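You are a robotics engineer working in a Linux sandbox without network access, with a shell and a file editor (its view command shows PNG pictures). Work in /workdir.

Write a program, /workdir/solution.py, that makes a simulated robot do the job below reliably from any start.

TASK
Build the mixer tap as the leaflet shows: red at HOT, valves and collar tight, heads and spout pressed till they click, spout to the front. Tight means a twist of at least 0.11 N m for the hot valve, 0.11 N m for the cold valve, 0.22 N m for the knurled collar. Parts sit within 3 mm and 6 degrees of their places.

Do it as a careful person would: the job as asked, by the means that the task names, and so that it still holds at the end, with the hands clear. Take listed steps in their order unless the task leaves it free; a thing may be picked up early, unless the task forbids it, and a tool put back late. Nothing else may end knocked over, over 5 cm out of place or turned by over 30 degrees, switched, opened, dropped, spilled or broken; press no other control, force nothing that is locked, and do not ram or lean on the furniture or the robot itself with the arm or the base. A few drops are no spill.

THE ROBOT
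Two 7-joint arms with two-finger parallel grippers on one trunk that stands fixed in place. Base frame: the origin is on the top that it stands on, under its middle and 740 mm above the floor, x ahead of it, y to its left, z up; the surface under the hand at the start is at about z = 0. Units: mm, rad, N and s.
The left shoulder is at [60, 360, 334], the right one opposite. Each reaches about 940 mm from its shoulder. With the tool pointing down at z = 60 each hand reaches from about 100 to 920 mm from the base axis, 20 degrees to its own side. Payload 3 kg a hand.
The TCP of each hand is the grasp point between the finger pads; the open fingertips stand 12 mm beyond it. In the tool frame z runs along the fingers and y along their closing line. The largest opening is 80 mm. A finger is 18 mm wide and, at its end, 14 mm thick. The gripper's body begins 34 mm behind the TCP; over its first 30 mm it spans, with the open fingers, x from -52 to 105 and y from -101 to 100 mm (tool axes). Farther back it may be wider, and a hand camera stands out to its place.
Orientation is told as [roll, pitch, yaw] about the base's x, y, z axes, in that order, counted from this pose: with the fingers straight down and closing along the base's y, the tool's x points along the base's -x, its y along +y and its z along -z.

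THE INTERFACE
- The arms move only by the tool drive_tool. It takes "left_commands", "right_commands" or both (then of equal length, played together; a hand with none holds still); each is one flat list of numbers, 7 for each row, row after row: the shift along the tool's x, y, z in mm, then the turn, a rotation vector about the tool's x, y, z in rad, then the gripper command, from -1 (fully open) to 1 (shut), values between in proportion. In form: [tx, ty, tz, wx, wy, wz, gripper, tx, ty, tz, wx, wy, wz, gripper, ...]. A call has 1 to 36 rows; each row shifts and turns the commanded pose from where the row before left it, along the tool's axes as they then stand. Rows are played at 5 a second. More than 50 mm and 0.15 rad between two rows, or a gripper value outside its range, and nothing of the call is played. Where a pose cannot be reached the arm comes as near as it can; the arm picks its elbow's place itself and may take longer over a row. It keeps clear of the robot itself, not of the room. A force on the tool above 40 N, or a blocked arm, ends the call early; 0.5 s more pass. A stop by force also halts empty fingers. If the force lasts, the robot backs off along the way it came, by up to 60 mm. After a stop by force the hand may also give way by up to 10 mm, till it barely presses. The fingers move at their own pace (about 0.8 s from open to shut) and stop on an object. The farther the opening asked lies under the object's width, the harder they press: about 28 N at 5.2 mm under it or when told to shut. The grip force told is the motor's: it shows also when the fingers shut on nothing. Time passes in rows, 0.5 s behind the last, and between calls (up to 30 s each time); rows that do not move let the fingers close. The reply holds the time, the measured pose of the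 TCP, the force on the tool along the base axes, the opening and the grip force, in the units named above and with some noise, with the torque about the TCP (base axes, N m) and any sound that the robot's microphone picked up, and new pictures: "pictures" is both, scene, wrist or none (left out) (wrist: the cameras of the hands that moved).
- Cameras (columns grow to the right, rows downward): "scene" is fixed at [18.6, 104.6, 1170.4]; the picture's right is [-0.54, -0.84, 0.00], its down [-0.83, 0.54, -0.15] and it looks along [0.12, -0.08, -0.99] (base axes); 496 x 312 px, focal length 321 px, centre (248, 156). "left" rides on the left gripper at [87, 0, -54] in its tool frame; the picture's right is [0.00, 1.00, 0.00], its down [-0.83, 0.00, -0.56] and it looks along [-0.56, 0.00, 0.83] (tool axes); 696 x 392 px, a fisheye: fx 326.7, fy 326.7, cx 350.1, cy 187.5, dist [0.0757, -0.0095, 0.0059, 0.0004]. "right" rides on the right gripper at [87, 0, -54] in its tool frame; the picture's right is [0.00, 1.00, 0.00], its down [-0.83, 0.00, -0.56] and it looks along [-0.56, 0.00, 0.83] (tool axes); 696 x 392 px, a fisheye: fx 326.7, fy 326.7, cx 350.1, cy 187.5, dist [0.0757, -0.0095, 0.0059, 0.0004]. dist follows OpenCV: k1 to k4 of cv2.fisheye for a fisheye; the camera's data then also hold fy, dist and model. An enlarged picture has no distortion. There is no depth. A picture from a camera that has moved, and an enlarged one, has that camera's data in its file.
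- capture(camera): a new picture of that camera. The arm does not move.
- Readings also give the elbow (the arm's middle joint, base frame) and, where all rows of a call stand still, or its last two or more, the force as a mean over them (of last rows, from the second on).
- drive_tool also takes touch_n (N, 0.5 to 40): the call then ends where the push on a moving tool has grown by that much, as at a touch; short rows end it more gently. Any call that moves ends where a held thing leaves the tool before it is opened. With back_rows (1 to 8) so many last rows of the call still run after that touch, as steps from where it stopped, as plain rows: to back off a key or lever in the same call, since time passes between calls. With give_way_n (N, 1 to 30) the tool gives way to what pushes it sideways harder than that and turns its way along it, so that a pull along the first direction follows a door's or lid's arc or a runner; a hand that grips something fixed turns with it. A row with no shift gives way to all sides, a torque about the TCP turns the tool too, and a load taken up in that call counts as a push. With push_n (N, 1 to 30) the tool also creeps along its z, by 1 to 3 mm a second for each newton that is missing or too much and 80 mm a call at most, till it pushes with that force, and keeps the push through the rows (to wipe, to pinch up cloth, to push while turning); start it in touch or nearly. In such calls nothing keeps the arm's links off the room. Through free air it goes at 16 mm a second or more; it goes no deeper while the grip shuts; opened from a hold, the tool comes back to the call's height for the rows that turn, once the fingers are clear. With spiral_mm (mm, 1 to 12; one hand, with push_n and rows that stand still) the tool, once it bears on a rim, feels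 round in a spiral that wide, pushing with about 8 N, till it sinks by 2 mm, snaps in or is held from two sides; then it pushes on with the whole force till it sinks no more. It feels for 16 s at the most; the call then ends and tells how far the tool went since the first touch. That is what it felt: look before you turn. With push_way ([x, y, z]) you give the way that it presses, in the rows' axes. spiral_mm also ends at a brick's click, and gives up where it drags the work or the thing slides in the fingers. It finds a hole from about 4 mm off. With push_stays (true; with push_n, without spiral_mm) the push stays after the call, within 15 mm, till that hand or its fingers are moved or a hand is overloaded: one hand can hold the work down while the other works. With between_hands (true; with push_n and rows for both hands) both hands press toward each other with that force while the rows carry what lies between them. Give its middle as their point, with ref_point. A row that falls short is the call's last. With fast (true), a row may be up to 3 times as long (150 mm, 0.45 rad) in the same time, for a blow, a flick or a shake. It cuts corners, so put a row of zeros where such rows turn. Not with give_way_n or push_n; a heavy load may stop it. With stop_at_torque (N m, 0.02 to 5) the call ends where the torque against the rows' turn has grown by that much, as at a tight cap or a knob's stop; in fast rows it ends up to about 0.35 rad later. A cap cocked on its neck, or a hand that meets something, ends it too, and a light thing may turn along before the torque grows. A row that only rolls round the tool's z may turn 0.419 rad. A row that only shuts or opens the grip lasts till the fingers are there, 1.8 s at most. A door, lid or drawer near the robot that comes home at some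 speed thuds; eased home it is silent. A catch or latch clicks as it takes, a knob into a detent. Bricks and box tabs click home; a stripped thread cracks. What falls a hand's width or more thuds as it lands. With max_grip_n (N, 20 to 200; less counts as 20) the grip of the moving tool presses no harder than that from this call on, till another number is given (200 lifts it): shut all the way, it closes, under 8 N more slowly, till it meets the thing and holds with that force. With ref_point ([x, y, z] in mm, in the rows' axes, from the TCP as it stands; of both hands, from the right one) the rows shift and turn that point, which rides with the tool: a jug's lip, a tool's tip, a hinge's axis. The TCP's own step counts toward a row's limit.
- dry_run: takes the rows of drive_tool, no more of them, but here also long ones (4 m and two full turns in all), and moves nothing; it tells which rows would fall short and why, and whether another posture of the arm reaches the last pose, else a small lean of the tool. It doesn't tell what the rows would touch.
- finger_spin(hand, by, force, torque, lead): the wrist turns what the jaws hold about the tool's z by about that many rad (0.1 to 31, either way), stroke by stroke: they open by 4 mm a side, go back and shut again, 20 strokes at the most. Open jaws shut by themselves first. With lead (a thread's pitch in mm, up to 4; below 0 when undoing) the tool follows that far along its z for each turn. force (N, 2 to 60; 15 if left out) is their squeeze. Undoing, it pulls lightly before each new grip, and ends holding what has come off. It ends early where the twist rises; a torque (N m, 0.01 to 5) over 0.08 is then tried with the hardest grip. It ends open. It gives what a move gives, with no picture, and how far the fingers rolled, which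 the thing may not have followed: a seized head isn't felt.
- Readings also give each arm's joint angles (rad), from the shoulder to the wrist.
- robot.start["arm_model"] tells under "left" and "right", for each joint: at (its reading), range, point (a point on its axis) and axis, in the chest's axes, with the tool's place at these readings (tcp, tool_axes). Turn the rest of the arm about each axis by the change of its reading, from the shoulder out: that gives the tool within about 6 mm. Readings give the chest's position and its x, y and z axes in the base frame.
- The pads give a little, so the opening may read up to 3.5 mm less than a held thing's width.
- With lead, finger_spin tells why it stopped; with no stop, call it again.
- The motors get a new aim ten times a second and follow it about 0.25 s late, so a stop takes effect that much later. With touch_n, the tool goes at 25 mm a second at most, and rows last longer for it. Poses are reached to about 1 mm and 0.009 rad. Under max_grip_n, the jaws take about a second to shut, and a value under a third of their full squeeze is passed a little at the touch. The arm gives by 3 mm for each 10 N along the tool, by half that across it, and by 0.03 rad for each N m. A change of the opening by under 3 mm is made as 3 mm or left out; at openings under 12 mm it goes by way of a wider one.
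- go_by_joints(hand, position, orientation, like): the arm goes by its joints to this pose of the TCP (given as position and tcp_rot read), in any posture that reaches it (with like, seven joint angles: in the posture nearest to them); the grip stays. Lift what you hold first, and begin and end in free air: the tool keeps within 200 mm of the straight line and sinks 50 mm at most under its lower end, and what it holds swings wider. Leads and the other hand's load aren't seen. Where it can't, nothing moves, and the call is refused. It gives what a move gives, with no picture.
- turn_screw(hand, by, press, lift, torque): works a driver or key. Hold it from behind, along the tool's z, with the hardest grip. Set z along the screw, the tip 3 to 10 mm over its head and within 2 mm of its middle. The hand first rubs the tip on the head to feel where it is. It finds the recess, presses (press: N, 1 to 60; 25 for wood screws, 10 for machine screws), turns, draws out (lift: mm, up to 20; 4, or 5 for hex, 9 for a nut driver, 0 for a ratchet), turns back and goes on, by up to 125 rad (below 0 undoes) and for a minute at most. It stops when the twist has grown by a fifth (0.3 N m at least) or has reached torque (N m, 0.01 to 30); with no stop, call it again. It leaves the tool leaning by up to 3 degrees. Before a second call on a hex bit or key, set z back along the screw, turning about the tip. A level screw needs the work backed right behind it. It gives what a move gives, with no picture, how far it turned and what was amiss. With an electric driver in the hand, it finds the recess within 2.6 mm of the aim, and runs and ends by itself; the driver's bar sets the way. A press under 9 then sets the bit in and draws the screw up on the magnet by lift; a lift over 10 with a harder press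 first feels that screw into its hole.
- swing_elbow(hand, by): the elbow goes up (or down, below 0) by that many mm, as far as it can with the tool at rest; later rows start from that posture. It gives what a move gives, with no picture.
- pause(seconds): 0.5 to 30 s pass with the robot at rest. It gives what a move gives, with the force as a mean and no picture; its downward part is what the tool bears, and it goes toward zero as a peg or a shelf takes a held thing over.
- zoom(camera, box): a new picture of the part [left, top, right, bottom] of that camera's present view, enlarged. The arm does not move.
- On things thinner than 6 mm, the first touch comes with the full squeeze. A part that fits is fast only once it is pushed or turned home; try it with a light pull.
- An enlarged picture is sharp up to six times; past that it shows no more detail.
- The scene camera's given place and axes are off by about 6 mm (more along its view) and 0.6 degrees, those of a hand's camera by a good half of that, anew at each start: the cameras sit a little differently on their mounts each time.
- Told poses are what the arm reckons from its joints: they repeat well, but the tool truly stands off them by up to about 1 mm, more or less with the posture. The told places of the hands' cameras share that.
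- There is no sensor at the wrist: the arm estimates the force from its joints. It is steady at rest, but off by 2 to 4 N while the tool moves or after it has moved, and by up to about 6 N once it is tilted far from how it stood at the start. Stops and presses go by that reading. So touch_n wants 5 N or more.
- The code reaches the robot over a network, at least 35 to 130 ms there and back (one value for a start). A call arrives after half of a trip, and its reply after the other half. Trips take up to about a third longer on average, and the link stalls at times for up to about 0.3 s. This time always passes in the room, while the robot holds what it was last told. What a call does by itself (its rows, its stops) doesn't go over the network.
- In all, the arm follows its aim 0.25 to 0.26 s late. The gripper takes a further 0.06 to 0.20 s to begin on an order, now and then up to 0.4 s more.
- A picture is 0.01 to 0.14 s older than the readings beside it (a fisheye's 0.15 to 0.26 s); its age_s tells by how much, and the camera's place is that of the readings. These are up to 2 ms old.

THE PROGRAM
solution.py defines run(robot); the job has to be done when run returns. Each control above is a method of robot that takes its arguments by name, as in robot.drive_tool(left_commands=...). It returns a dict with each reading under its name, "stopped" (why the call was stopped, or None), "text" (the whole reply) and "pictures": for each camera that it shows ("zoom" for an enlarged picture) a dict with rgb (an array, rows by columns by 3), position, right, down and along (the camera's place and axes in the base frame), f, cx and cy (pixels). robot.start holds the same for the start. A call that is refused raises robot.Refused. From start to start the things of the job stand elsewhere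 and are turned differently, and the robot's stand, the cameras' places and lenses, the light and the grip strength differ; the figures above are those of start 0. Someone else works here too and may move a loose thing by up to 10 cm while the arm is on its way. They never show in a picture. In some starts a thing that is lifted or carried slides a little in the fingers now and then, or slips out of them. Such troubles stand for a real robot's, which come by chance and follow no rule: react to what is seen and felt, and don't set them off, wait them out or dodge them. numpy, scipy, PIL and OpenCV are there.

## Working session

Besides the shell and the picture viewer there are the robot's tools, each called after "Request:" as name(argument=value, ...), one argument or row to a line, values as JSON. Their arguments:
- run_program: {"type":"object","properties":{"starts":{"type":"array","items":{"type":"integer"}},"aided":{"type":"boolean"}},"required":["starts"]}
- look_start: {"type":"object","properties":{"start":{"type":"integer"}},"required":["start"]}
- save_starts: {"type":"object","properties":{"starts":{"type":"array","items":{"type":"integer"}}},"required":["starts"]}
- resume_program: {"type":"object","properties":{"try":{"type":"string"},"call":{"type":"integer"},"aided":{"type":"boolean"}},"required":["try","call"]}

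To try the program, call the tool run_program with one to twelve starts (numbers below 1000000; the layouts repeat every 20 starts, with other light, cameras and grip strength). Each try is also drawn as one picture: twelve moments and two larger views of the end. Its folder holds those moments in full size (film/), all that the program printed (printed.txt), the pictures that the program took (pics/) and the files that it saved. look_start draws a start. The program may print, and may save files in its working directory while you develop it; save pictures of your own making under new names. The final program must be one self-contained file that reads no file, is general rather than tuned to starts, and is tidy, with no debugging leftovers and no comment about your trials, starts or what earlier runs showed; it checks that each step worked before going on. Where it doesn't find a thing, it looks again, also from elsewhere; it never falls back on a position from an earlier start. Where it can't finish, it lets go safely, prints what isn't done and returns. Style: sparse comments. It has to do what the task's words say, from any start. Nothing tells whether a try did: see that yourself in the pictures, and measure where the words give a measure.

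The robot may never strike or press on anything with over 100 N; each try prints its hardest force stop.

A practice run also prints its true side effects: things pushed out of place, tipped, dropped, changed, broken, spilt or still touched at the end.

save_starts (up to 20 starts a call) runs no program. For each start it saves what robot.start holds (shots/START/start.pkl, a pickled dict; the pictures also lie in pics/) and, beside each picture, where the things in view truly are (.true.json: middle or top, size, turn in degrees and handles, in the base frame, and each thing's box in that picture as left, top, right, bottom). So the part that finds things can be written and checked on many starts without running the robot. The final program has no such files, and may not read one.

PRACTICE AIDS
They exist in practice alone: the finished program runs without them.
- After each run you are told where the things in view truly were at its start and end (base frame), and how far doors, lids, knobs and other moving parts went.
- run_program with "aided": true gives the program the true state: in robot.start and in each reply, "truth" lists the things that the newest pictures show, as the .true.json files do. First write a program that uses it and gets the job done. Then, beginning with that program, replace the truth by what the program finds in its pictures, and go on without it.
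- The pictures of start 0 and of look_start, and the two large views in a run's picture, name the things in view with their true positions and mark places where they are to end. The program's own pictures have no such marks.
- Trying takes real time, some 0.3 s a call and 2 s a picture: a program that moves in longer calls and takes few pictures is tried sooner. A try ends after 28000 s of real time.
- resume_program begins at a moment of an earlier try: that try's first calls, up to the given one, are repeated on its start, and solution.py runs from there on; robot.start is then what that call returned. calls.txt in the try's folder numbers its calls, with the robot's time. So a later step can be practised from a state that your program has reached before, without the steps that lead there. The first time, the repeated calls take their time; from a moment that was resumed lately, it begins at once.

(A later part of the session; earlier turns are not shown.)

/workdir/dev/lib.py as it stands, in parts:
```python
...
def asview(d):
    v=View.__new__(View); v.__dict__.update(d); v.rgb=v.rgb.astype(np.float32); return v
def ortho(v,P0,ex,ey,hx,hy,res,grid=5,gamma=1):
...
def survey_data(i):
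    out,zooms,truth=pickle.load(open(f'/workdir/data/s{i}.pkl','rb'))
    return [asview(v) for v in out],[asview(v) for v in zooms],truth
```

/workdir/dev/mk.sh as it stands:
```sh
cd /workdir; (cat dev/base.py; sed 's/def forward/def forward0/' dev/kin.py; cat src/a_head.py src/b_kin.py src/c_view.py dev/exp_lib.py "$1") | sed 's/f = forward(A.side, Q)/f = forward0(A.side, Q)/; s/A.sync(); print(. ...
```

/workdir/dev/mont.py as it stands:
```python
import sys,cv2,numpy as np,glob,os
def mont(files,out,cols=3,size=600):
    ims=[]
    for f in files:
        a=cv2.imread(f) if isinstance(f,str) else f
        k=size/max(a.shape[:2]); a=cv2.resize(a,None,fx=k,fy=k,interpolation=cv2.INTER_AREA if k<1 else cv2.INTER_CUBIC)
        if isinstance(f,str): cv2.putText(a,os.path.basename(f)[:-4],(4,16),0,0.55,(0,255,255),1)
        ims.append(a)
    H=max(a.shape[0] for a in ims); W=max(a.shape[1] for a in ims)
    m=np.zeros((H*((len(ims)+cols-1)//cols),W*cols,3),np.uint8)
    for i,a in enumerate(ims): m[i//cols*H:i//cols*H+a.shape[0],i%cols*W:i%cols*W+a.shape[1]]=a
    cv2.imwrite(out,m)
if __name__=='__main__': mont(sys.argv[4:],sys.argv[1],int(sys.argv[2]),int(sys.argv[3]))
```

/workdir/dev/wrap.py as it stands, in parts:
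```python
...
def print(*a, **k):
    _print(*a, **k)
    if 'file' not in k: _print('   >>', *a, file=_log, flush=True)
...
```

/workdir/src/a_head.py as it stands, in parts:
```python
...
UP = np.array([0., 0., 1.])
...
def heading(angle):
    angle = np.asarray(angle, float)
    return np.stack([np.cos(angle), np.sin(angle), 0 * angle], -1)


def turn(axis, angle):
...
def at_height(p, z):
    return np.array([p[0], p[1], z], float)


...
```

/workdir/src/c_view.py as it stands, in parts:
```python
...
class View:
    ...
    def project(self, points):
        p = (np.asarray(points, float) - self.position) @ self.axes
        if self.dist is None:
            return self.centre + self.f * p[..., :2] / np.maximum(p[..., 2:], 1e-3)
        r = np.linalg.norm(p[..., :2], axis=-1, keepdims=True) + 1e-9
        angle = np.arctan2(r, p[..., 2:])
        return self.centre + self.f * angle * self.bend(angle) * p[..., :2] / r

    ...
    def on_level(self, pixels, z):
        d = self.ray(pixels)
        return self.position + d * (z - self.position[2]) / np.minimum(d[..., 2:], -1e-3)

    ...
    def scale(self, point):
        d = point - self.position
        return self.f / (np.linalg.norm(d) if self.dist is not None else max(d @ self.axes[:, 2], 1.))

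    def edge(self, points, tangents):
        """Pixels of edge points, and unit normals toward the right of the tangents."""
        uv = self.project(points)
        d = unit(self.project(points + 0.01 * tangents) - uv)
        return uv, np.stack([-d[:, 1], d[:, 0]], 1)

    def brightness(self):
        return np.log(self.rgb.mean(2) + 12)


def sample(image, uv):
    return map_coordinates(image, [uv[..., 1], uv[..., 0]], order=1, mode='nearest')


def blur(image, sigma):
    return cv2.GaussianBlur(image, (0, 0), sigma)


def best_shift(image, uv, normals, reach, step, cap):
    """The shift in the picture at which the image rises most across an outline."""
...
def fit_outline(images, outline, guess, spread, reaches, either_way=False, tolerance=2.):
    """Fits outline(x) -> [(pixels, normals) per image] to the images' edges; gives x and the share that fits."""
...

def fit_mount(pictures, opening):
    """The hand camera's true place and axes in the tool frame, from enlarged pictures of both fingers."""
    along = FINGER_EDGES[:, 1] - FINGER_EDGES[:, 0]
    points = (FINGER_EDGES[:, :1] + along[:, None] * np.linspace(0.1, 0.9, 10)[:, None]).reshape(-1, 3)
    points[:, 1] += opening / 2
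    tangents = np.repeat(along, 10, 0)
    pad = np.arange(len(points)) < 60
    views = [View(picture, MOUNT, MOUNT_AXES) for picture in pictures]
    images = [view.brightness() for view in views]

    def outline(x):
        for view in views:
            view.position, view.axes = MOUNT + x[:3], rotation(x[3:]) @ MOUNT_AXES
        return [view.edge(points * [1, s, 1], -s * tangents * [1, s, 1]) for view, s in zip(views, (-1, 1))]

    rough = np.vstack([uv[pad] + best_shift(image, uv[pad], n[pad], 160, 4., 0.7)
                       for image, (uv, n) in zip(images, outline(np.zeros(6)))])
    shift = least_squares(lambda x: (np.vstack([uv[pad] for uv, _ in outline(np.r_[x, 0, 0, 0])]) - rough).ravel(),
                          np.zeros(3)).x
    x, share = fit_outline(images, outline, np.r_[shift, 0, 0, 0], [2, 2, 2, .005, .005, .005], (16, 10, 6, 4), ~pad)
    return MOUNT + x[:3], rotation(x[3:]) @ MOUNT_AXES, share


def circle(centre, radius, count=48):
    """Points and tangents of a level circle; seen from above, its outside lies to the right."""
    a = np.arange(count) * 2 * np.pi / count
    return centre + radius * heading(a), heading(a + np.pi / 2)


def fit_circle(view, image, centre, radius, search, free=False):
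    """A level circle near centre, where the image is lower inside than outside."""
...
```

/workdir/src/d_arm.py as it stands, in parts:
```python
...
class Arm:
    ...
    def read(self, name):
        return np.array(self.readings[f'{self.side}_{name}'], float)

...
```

View /workdir/tmp/a.png

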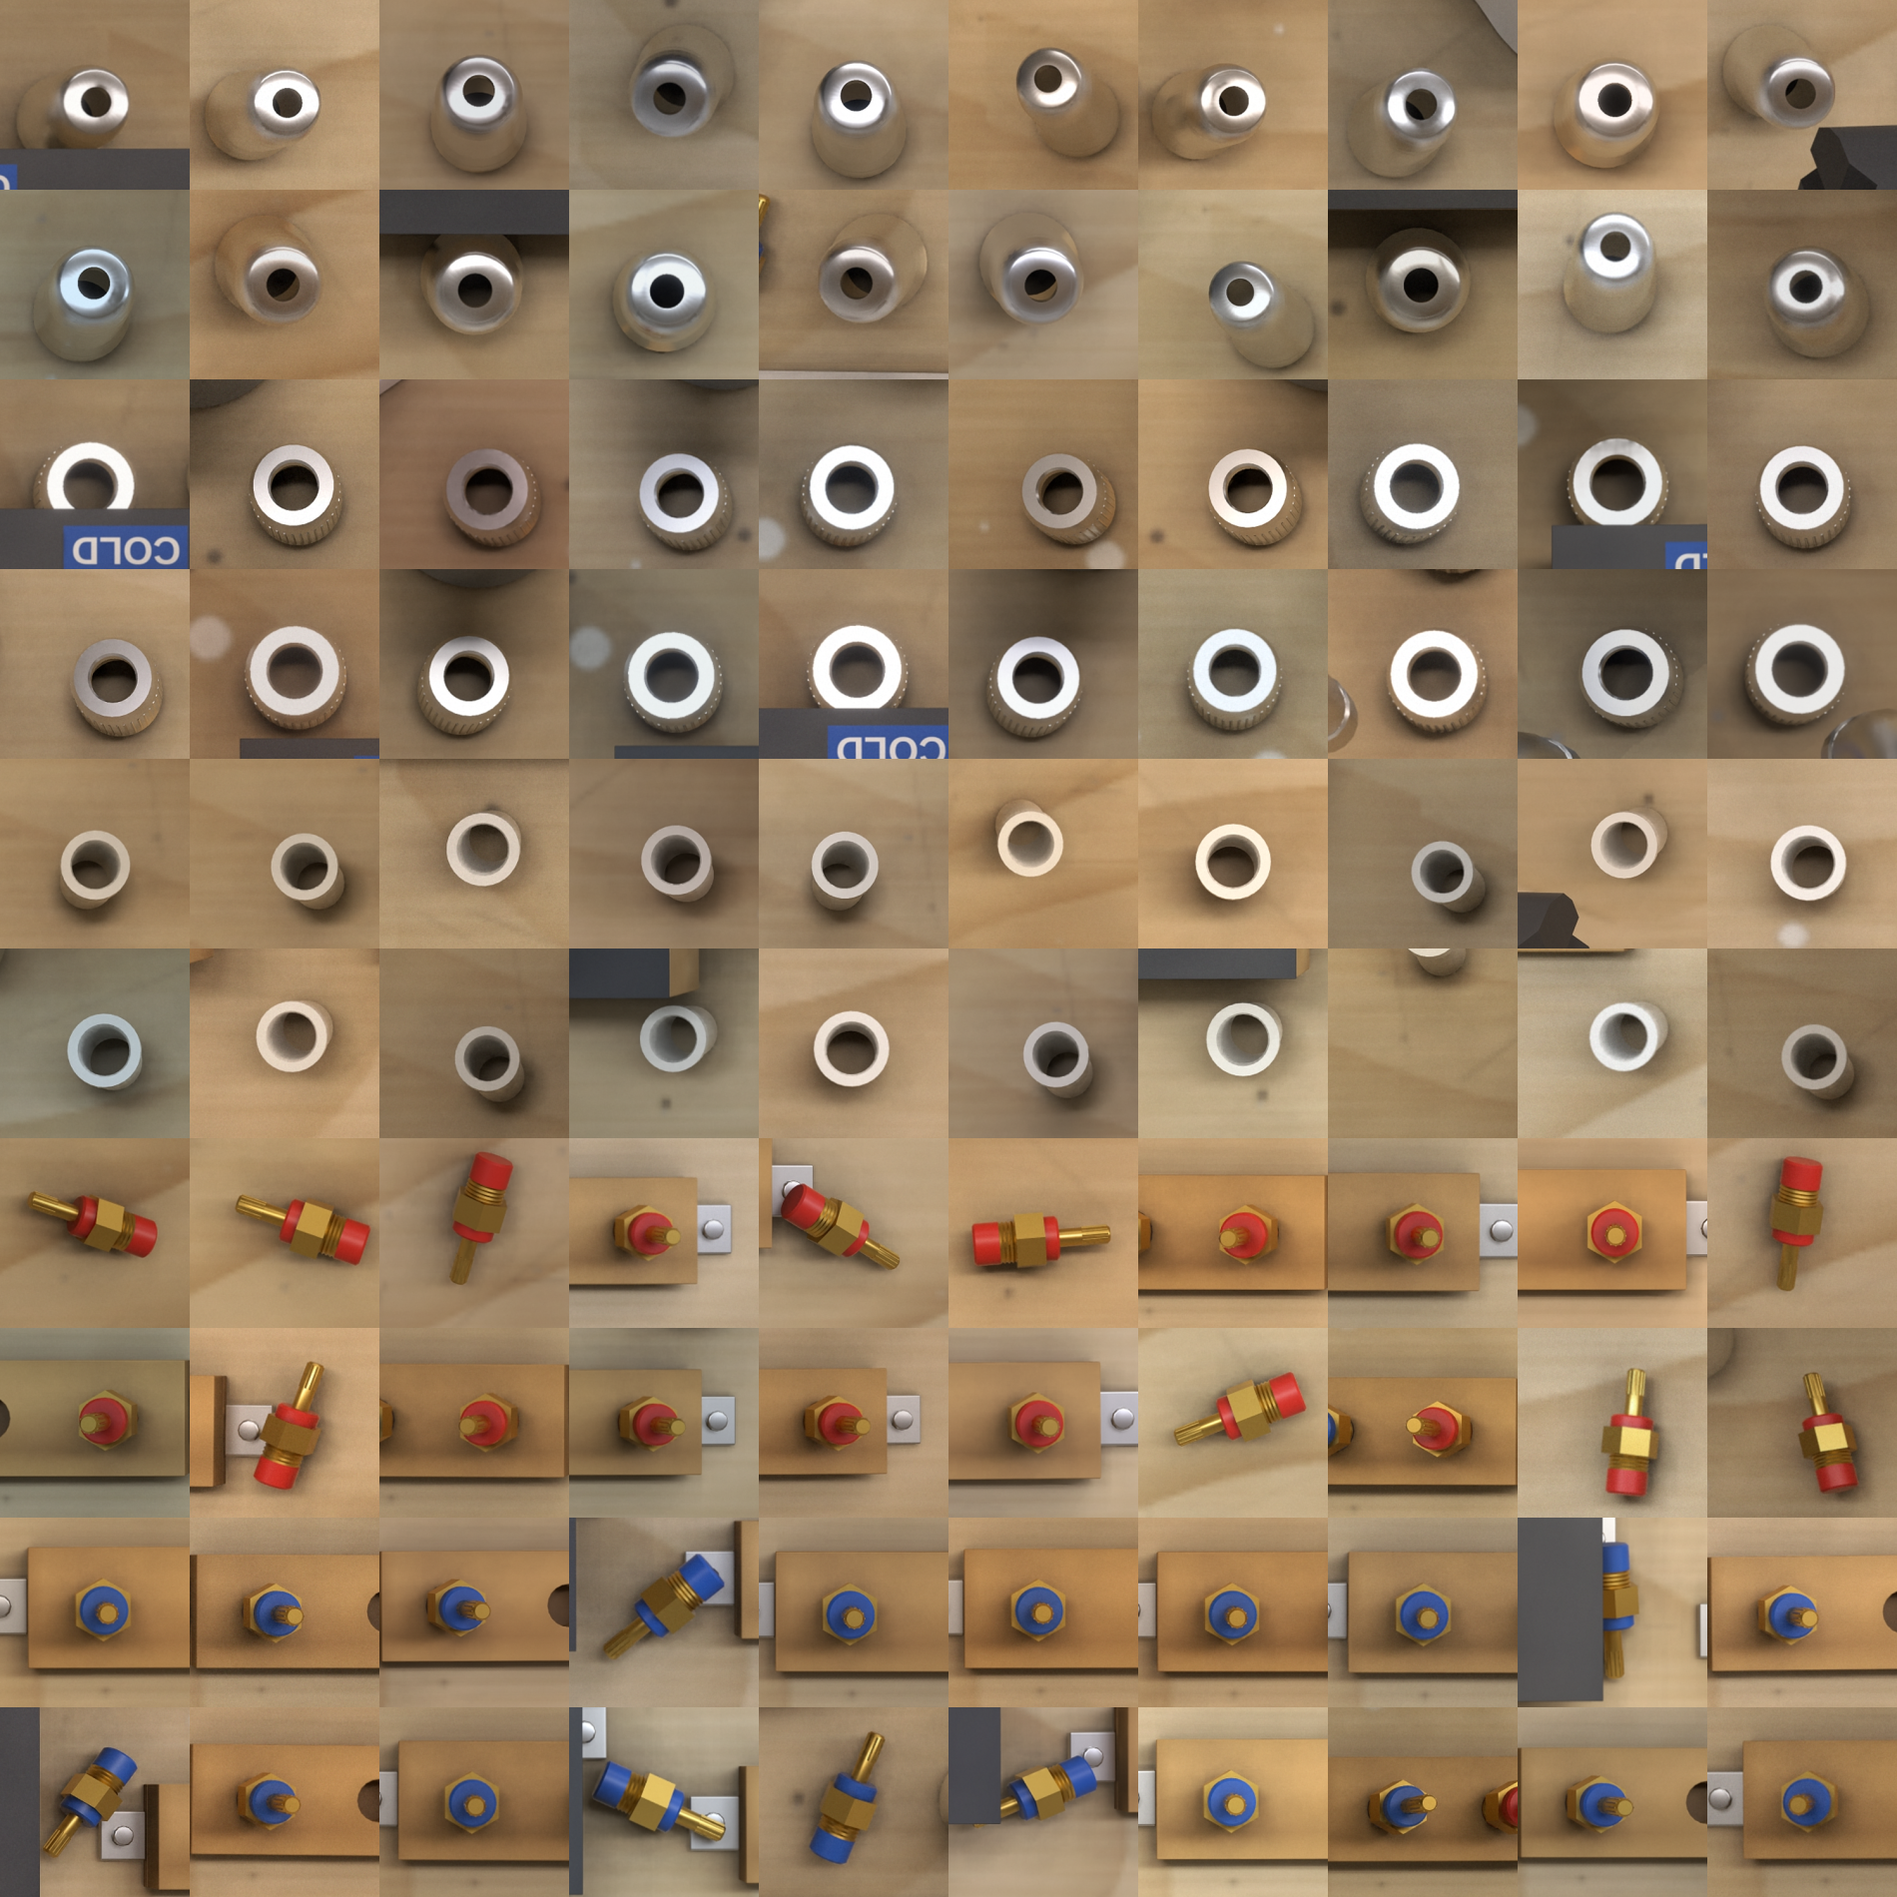

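```bash
cd /workdir/dev; python3 - <<'E'
from lib import *
V,Z,T=survey_data(0)
for v in V: print(v.position)
V.sort(key=lambda v:v.position[1])
ex,ey=[0,-1,0],[1,0,0]
ims=[ortho(V[3],[275,100,60],ex,ey,190,90,0.4,10),ortho(V[4],[275,100,60],ex,ey,190,90,0.4,10),
 ortho(V[3],[275,100,78],ex,ey,190,90,0.4,10),ortho(V[4],[275,100,78],ex,ey,190,90,0.4,10),
 ortho(V[4],[315,390,18],ex,ey,190,90,0.4,10),ortho(V[5],[315,390,18],ex,ey,190,90,0.4,10),
 ortho(V[2],[385,-150,35],ex,ey,190,90,0.4,10),ortho(V[1],[385,-150,35],ex,ey,190,90,0.4,10)]
mont(ims,'../tmp/a.png',2,950)
E
```

```text
[ 289.65 -111.84  517.06]
[ 289.08 -331.29  516.88]
[ 289.07 -540.59  516.78]
[289.64 110.99 515.47]
[289.55 331.01 515.24]
[289.   540.79 515.47]
```

View /workdir/tmp/a.png

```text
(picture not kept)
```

```bash
cd /workdir/dev; python3 - <<'E'
from lib import *
Z=[z for i in range(20) for z in survey_data(i)[1]]
def tint(view, colour):
    r, g, b = np.moveaxis(np.log(view.rgb + 12), -1, 0)
    return {'red': r - 2*g + b, 'blue': b - r, 'brass': g - b,'b':b}[colour]
for n,z0,r,f in (('valve shroud',43,6.9,lambda v:v.brightness()),('knurled collar',20,11.3,lambda v:tint(v,'b')),('knurled collar',20,18,lambda v:-tint(v,'b')),('spout bush',25,11.2,lambda v:tint(v,'b')),('spout bush',25,15.6,lambda v:-tint(v,'b')),
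   ('hot tap head',28,20,lambda v:-tint(v,'red')),('cold tap head',28,20,lambda v:-tint(v,'blue'))):
    A=[];B=[];rs=[];sh=[]
    for v in Z:
        if v.thing['name']!=n: continue
        c=at_height(v.thing['centre'],z0)
        c2,r2,s=fit_circle(v,f(v),c,r,6,True)
        sh.append(s)
        if s>0.7:
            d=(c-v.position); d=d[:2]/d[2]
            A+=[[d[0],1,0],[d[1],0,1]]; B+=list((c-c2)[:2]); rs.append(r2)
    x,res,*_=np.linalg.lstsq(A,B,rcond=None)
    print(n,len(sh),'z',z0+x[0],'bias',x[1:],'rms',np.sqrt(res/len(B)),'r',np.percentile(rs,[0,5,50,95,100]),'share',np.sort(sh)[:6])
E
```

```text
valve shroud 78 z 43.74731763241765 bias [0.41 0.54] rms [0.84] r [6.67 6.72 6.82 6.89 6.92] share [0.92 0.94 0.94 0.96 0.96 0.98]
knurled collar 40 z 19.759633436388427 bias [ 0.05 -0.05] rms [0.96] r [10.77 10.79 11.87 12.03 12.05] share [0.54 0.56 0.67 0.67 0.67 0.67]
knurled collar 40 z 21.282908489267097 bias [0.03 0.08] rms [0.83] r [18.97 19.   19.09 19.17 19.18] share [0.71 0.71 0.71 0.85 0.85 0.9 ]
spout bush 38 z 25.640752161672047 bias [0.49 0.52] rms [0.83] r [10.17 10.68 10.98 11.09 11.13] share [0.65 0.67 0.71 0.73 0.73 0.79]
spout bush 38 z 25.259233879557016 bias [0.4  0.53] rms [0.9] r [15.62 15.64 15.67 15.73 15.78] share [0.92 0.96 0.98 0.98 0.98 0.98]
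hot tap head 39 z 26.030466832376426 bias [ 0.33 -0.15] rms [0.7] r [20.38 20.38 20.46 20.58 20.63] share [0.19 0.33 0.62 0.62 0.65 0.65]
cold tap head 40 z 27.120985600184948 bias [ 0.18 -0.06] rms [0.75] r [20.34 20.38 20.42 20.47 20.51] share [0.42 0.65 0.73 0.77 0.79 0.81]
```

```bash
cd /workdir/dev; python3 - <<'E'
from lib import *
Z=[z for i in range(20) for z in survey_data(i)[1]]
def tint(view, colour):
    r, g, b = np.moveaxis(np.log(view.rgb + 12), -1, 0)
    return {'red': r - 2*g + b, 'blue': b - r, 'brass': g - b,'b':b}[colour]
ims=[]
for n,col in (('hot tap head','red'),('cold tap head','blue')):
    L=[]
    for v in Z:
        if v.thing['name']!=n: continue
        c=at_height(v.thing['centre'],26.5)
        c2,r2,s=fit_circle(v,-tint(v,col),c,20.45,6,True)
        L.append((s,v))
    L.sort(key=lambda t:t[0])
    ims+=[v.rgb[198:498,198:498,::-1].astype(np.uint8) for s,v in L[:5]+L[-1:]]
    ims+=[np.repeat(np.clip(128+90*tint(v,col)[198:498,198:498,None],0,255).astype(np.uint8),3,2) for s,v in L[:5]+L[-1:]]
S=[v for v in Z if 'swan' in v.thing['name']]
ims+=[v.rgb[...,::-1].astype(np.uint8) for v in S[::3][:12]]
mont(ims,'../tmp/a.png',6,300)
E
```

```text
(no output)
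```

View /workdir/tmp/a.png

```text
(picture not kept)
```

```bash
cd /workdir && python3 - <<'E'
p='src/c_view.py'; s=open(p).read()
s=s.replace('''        return np.log(self.rgb.mean(2) + 12)
''','''        return np.log(self.rgb.mean(2) + 12)

    def tint(self, colour):
        weights = {'red': [1, -2, 1], 'blue': [-1, 0, 1], 'brass': [0, 1, -1], 'white': [0, 0, 1]}[colour]
        return np.log(self.rgb + 12) @ np.float32(weights)
''')
s=s[:s.index('def circle(centre')]
s=s.replace('''def fit_mount(''','''def find_outline(image, outline, guess, spread, px, search):
    """Like fit_outline for one image with px pixels to the mm, from up to `search` mm off."""
    uv, normals = outline(np.array(guess, float))
    uv = uv + best_shift(image, uv, normals, search * px, max(1., 0.45 * px), 0.5)
    rough = least_squares(lambda x: np.r_[(outline(x)[0] - uv).ravel() / px, (x - guess) / spread], guess, x_scale=spread).x
    return fit_outline([image], lambda x: [outline(x)], rough, spread,
                       (max(4., 1.1 * px), max(3., 0.6 * px), max(2.5, 0.35 * px)), tolerance=max(1.2, 0.2 * px))


def fit_mount(''')
open(p,'w').write(s.rstrip()+'\n')
E
cat > src/f_parts.py <<'E'


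# ---------------------------------------------------------------- the parts

PLAIN, COLOURED, BRASS = (0, 0), (1, 0), (0, 1)
ROUND = np.arange(48) * np.pi / 24


def upright(x):
    return at_height(x, 0), np.eye(3)


def fit_rings(view, image, rings, pose, guess, spread, search):
    """Fits circles (height, radius, +1 if dark inside) of a thing at pose(x); gives x, share and contrast."""
    points = np.vstack([radius * heading(ROUND) + z * UP for z, radius, _ in rings])
    tangents = np.vstack([sign * heading(ROUND + np.pi / 2) for _, _, sign in rings])

    def outline(x):
        foot, axes = pose(x)
        return view.edge(foot + points @ axes.T, tangents @ axes.T)

    px = view.scale(pose(guess)[0] + pose(guess)[1] @ points.mean(0))
    x, share = find_outline(image, outline, guess, spread, px, search)
    uv, normals = outline(x)
    return x, share, float(np.median(sample(image, uv + 0.8 * px * normals) - sample(image, uv - 0.8 * px * normals)))


class Part:
    """A loose round part; foot and axes give its place on the bench."""
    sections = rings = ()
    least_contrast = 0.15

    def __init__(self, name, colour=None):
        self.name, self.colour = name, colour
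        self.foot, self.axes = None, np.eye(3)
        self.height = self.sections[-1][1]

    @property
    def middle(self):
        return self.foot + self.axes[:, 2] * self.height / 2

    def rests(self, view, pixel):
        """The ways it may rest at a spot of a picture: (pose, guesses, spread) for each."""
        return [(upright, [view.on_level(pixel, self.height - 2)[:2]], [3, 3])]

    def identify(self, view, pixel):
        return max((self.fit(view, *rest) for rest in self.rests(view, pixel)), key=lambda fit: fit[0])

    def fit(self, view, pose, guesses, spread, search=7):
        """How well the part fits a picture (0 to 1), its foot and its axes."""
        x, share, contrast = fit_rings(view, view.tint('white'), self.rings, pose, guesses[0], spread, search)
        return share * min(1, contrast / self.least_contrast) ** 3, *pose(x)


class ColouredPart(Part):
    def drawn(self, view, foot, axes, frame):
        canvas = np.zeros((240, 240, 2), np.float32)
        level = (view.position - foot) @ axes[:, 2]
        for low, high, radius, paint in sorted(self.sections, key=lambda s: -max(s[0] - level, level - s[1])):
            rims = np.vstack([radius * heading(ROUND) + z * UP for z in (low, high)])
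            corners = np.clip(view.project(foot + rims @ axes.T) * frame[0, 0] + frame[:, 2], -2000, 2000)
            cv2.fillConvexPoly(canvas, cv2.convexHull(np.int32(corners * 16)), paint, shift=4)
        return canvas

    def fit(self, view, pose, guesses, spread, search=7):
        foot, axes = pose(np.mean(guesses, 0))
        middle = foot + axes[:, 2] * self.height / 2
        k = 3 / view.scale(middle)
        frame = np.column_stack([k * np.eye(2), 120 - k * view.project(middle)])
        layers = np.dstack([view.tint(self.colour) - 0.42, view.tint('brass') - 0.62])
        seen = np.clip(4 * cv2.warpAffine(blur(layers, 0.5 / k), frame, (240, 240), borderValue=(-1, -1)) + 0.5, 0, 1)
        weights = np.float32([1, 0.3 * any(s[3] == BRASS for s in self.sections)])

        def misses(x, sigma):
            difference = (self.drawn(view, *pose(x), frame) - seen) * weights
            return blur(cv2.resize(difference, (80, 80), interpolation=cv2.INTER_AREA), sigma).ravel()

        def refined(guess):
            x = np.array(guess, float)
            for sigma in (search / 2, search / 2, 2, 2, 1, 1, 0.6, 0.6, 0.6):
                steps = np.diag(spread) * 0.1 * max(sigma, 1)
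                slopes = np.stack([misses(x + d, sigma) - misses(x - d, sigma) for d in steps], 1) / (0.2 * max(sigma, 1))
                x -= spread * np.linalg.solve(slopes.T @ slopes + np.eye(len(x)), slopes.T @ misses(x, sigma) + (x - guess) / spread)
            return x

        starts = sorted(guesses, key=lambda x: np.linalg.norm(misses(x, 2)))[:3]
        best = min(map(refined, starts), key=lambda x: np.linalg.norm(misses(x, 0.6)))
        pair = self.drawn(view, *pose(best), frame)[..., 0], seen[..., 0]
        return float(np.minimum(*pair).sum() / (np.maximum(*pair).sum() + 1)), *pose(best)


class Valve(ColouredPart):
    sections = ((0, 10, 8.7, COLOURED), (10, 18, 9.2, BRASS), (18, 30, 11.8, BRASS), (30, 37.5, 9.1, COLOURED), (37.5, 58, 4, BRASS))

    @staticmethod
    def lying(x):
        return at_height(x, 11.3) - 20 * heading(x[2]), turn(2, x[2]) @ turn(1, np.pi / 2)

    def rests(self, view, pixel):
        spot = view.on_level(pixel, 14)
        return [(lambda x: (at_height(x, 4), np.eye(3)), [view.on_level(pixel, 40)[:2]], [3, 3]),
                (self.lying, [at_height(spot + along * heading(a), a) for a in ROUND[::2] for along in (-14, 0, 14)], [3, 3, 0.2])]


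class Head(ColouredPart):
    sections = ((0, 25, 20.5, PLAIN), (25, 28, 20.1, COLOURED), (28, 30.5, 14, COLOURED), (30.5, 32, 7, COLOURED))


class Shroud(Part):
    sections = ((0, 15, 21, PLAIN), (15, 43, 18, PLAIN))
    rings = ((43.4, 6.82, 1),)
    least_contrast = 0.6


class Bush(Part):
    sections = ((0, 22, 12.9, PLAIN), (22, 25, 15.65, PLAIN))
    rings = ((25, 11.05, 1), (25, 15.65, -1))


class Collar(Part):
    sections = ((0, 20, 21.5, PLAIN),)
    rings = ((20.3, 12., 1), (20.3, 19.1, -1))
E
cd dev; cat > t_ident.py <<'E'
from lib import *
import time
P={'hot valve':Valve('hv','red'),'cold valve':Valve('cv','blue'),'hot tap head':Head('hh','red'),'cold tap head':Head('ch','blue'),'valve shroud':Shroud('s'),'spout bush':Bush('b'),'knurled collar':Collar('c')}
Z=[z for i in range(20) for z in survey_data(i)[1]]
rng=np.random.default_rng(0)
for n,p in P.items():
    S=[];E=[];O=[];t=time.time()
    for v in Z:
        if v.thing['name']!=n: continue
        c=np.array(v.thing['centre']); top=v.thing['foot_top_z'][1]
        px=v.project(at_height(c+rng.normal(0,1.5,3),min(top,42) if v.thing['tilt']<45 else 14))
        s,p.foot,p.axes=p.identify(v,px); S.append(s); E.append(p.middle-c)
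        O.append(max(o.identify(v,px)[0] for o in P.values() if o is not p and o.colour==p.colour))
    S=np.array(S);E=np.array(E)
    print(n,'score',np.sort(S)[:5],np.median(S).round(2),'other',np.sort(O)[-3:],'err',np.sort(np.linalg.norm(E[S>0.6],axis=1))[-3:],E[S>0.6].std(0),round((time.time()-t)/len(S),2))
E
python3 t_ident.py
```

```text
hot valve score [0.67 0.73 0.73 0.73 0.73] 0.8 other [0.22 0.22 0.24] err [2.58 3.   3.99] [0.73 1.14 0.15] 0.27
cold valve score [0.49 0.5  0.54 0.67 0.67] 0.77 other [0.21 0.21 0.23] err [2.5  2.61 2.83] [0.7  0.98 0.21] 0.28
hot tap head score [0.03 0.1  0.84 0.95 0.95] 0.96 other [0.25 0.27 0.27] err [1.9  2.05 2.36] [0.52 0.91 0.  ] 0.28
cold tap head score [0.18 0.77 0.9  0.93 0.94] 0.97 other [0.28 0.31 0.32] err [2.49 2.61 2.65] [0.64 0.97 0.  ] 0.27
valve shroud score [0.94 0.98 0.98 0.98 0.98] 1.0 other [0.34 0.39 0.4 ] err [2.98 3.13 3.14] [0.74 0.94 0.  ] 0.07
spout bush score [0.54 0.7  0.73 0.74 0.77] 0.92 other [0.3  0.37 0.44] err [2.33 2.34 2.95] [0.84 0.99 0.  ] 0.07
knurled collar score [0.66 0.69 0.7  0.71 0.72] 0.9 other [0.41 0.43 0.44] err [2.16 2.83 3.48] [0.58 1.05 0.  ] 0.07
```

```bash
cd /workdir/dev; cat >> lib.py <<'E'
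def overlay(v,p,foot,axes,half=40,size=320):
    c=foot+axes[:,2]*p.height/2; k=size/2/half/v.scale(c)
    M=np.column_stack([k*np.eye(2),size/2-k*v.project(c)])
    im=cv2.warpAffine(v.rgb[...,::-1].astype(np.uint8),M,(size,size))
    rs=[(z,r) for z,r,_ in p.rings] or [(z,s[2]) for s in p.sections for z in s[:2]]
    for z,r in rs:
        uv=v.project(foot+(r*heading(ROUND)+z*UP)@axes.T)*k+M[:,2]
        for u in uv: cv2.circle(im,tuple(np.int32(u*16)),8,(0,255,0),-1,cv2.LINE_AA,4)
    return im
E
python3 - <<'E'
from lib import *
P={'hot valve':Valve('hv','red'),'cold valve':Valve('cv','blue')}
Z=[z for i in range(20) for z in survey_data(i)[1]]
ims=[]
for n,p in P.items():
    L=[v for v in Z if v.thing['name']==n]
    a=[];b=[]
    for v in [v for v in L if v.thing['tilt']>45][:12:3]+[v for v in L if v.thing['tilt']<45][:2]:
        c=np.array(v.thing['centre'])
        s,foot,axes=p.identify(v,v.project(at_height(c,40 if v.thing['tilt']<45 else 14)))
        a.append(overlay(v,p,foot,axes,32))
        w=asview(dict(v.__dict__)); w.rgb=255*np.clip(4*np.dstack([v.tint(p.colour)-0.42,0*v.rgb[...,0]-1,v.tint('brass')-0.62])+0.5,0,1)
        b.append(overlay(w,p,foot,axes,32))
    ims+=a+b
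mont(ims,'../tmp/a.png',6,320)
E
```

```text
(no output)
```

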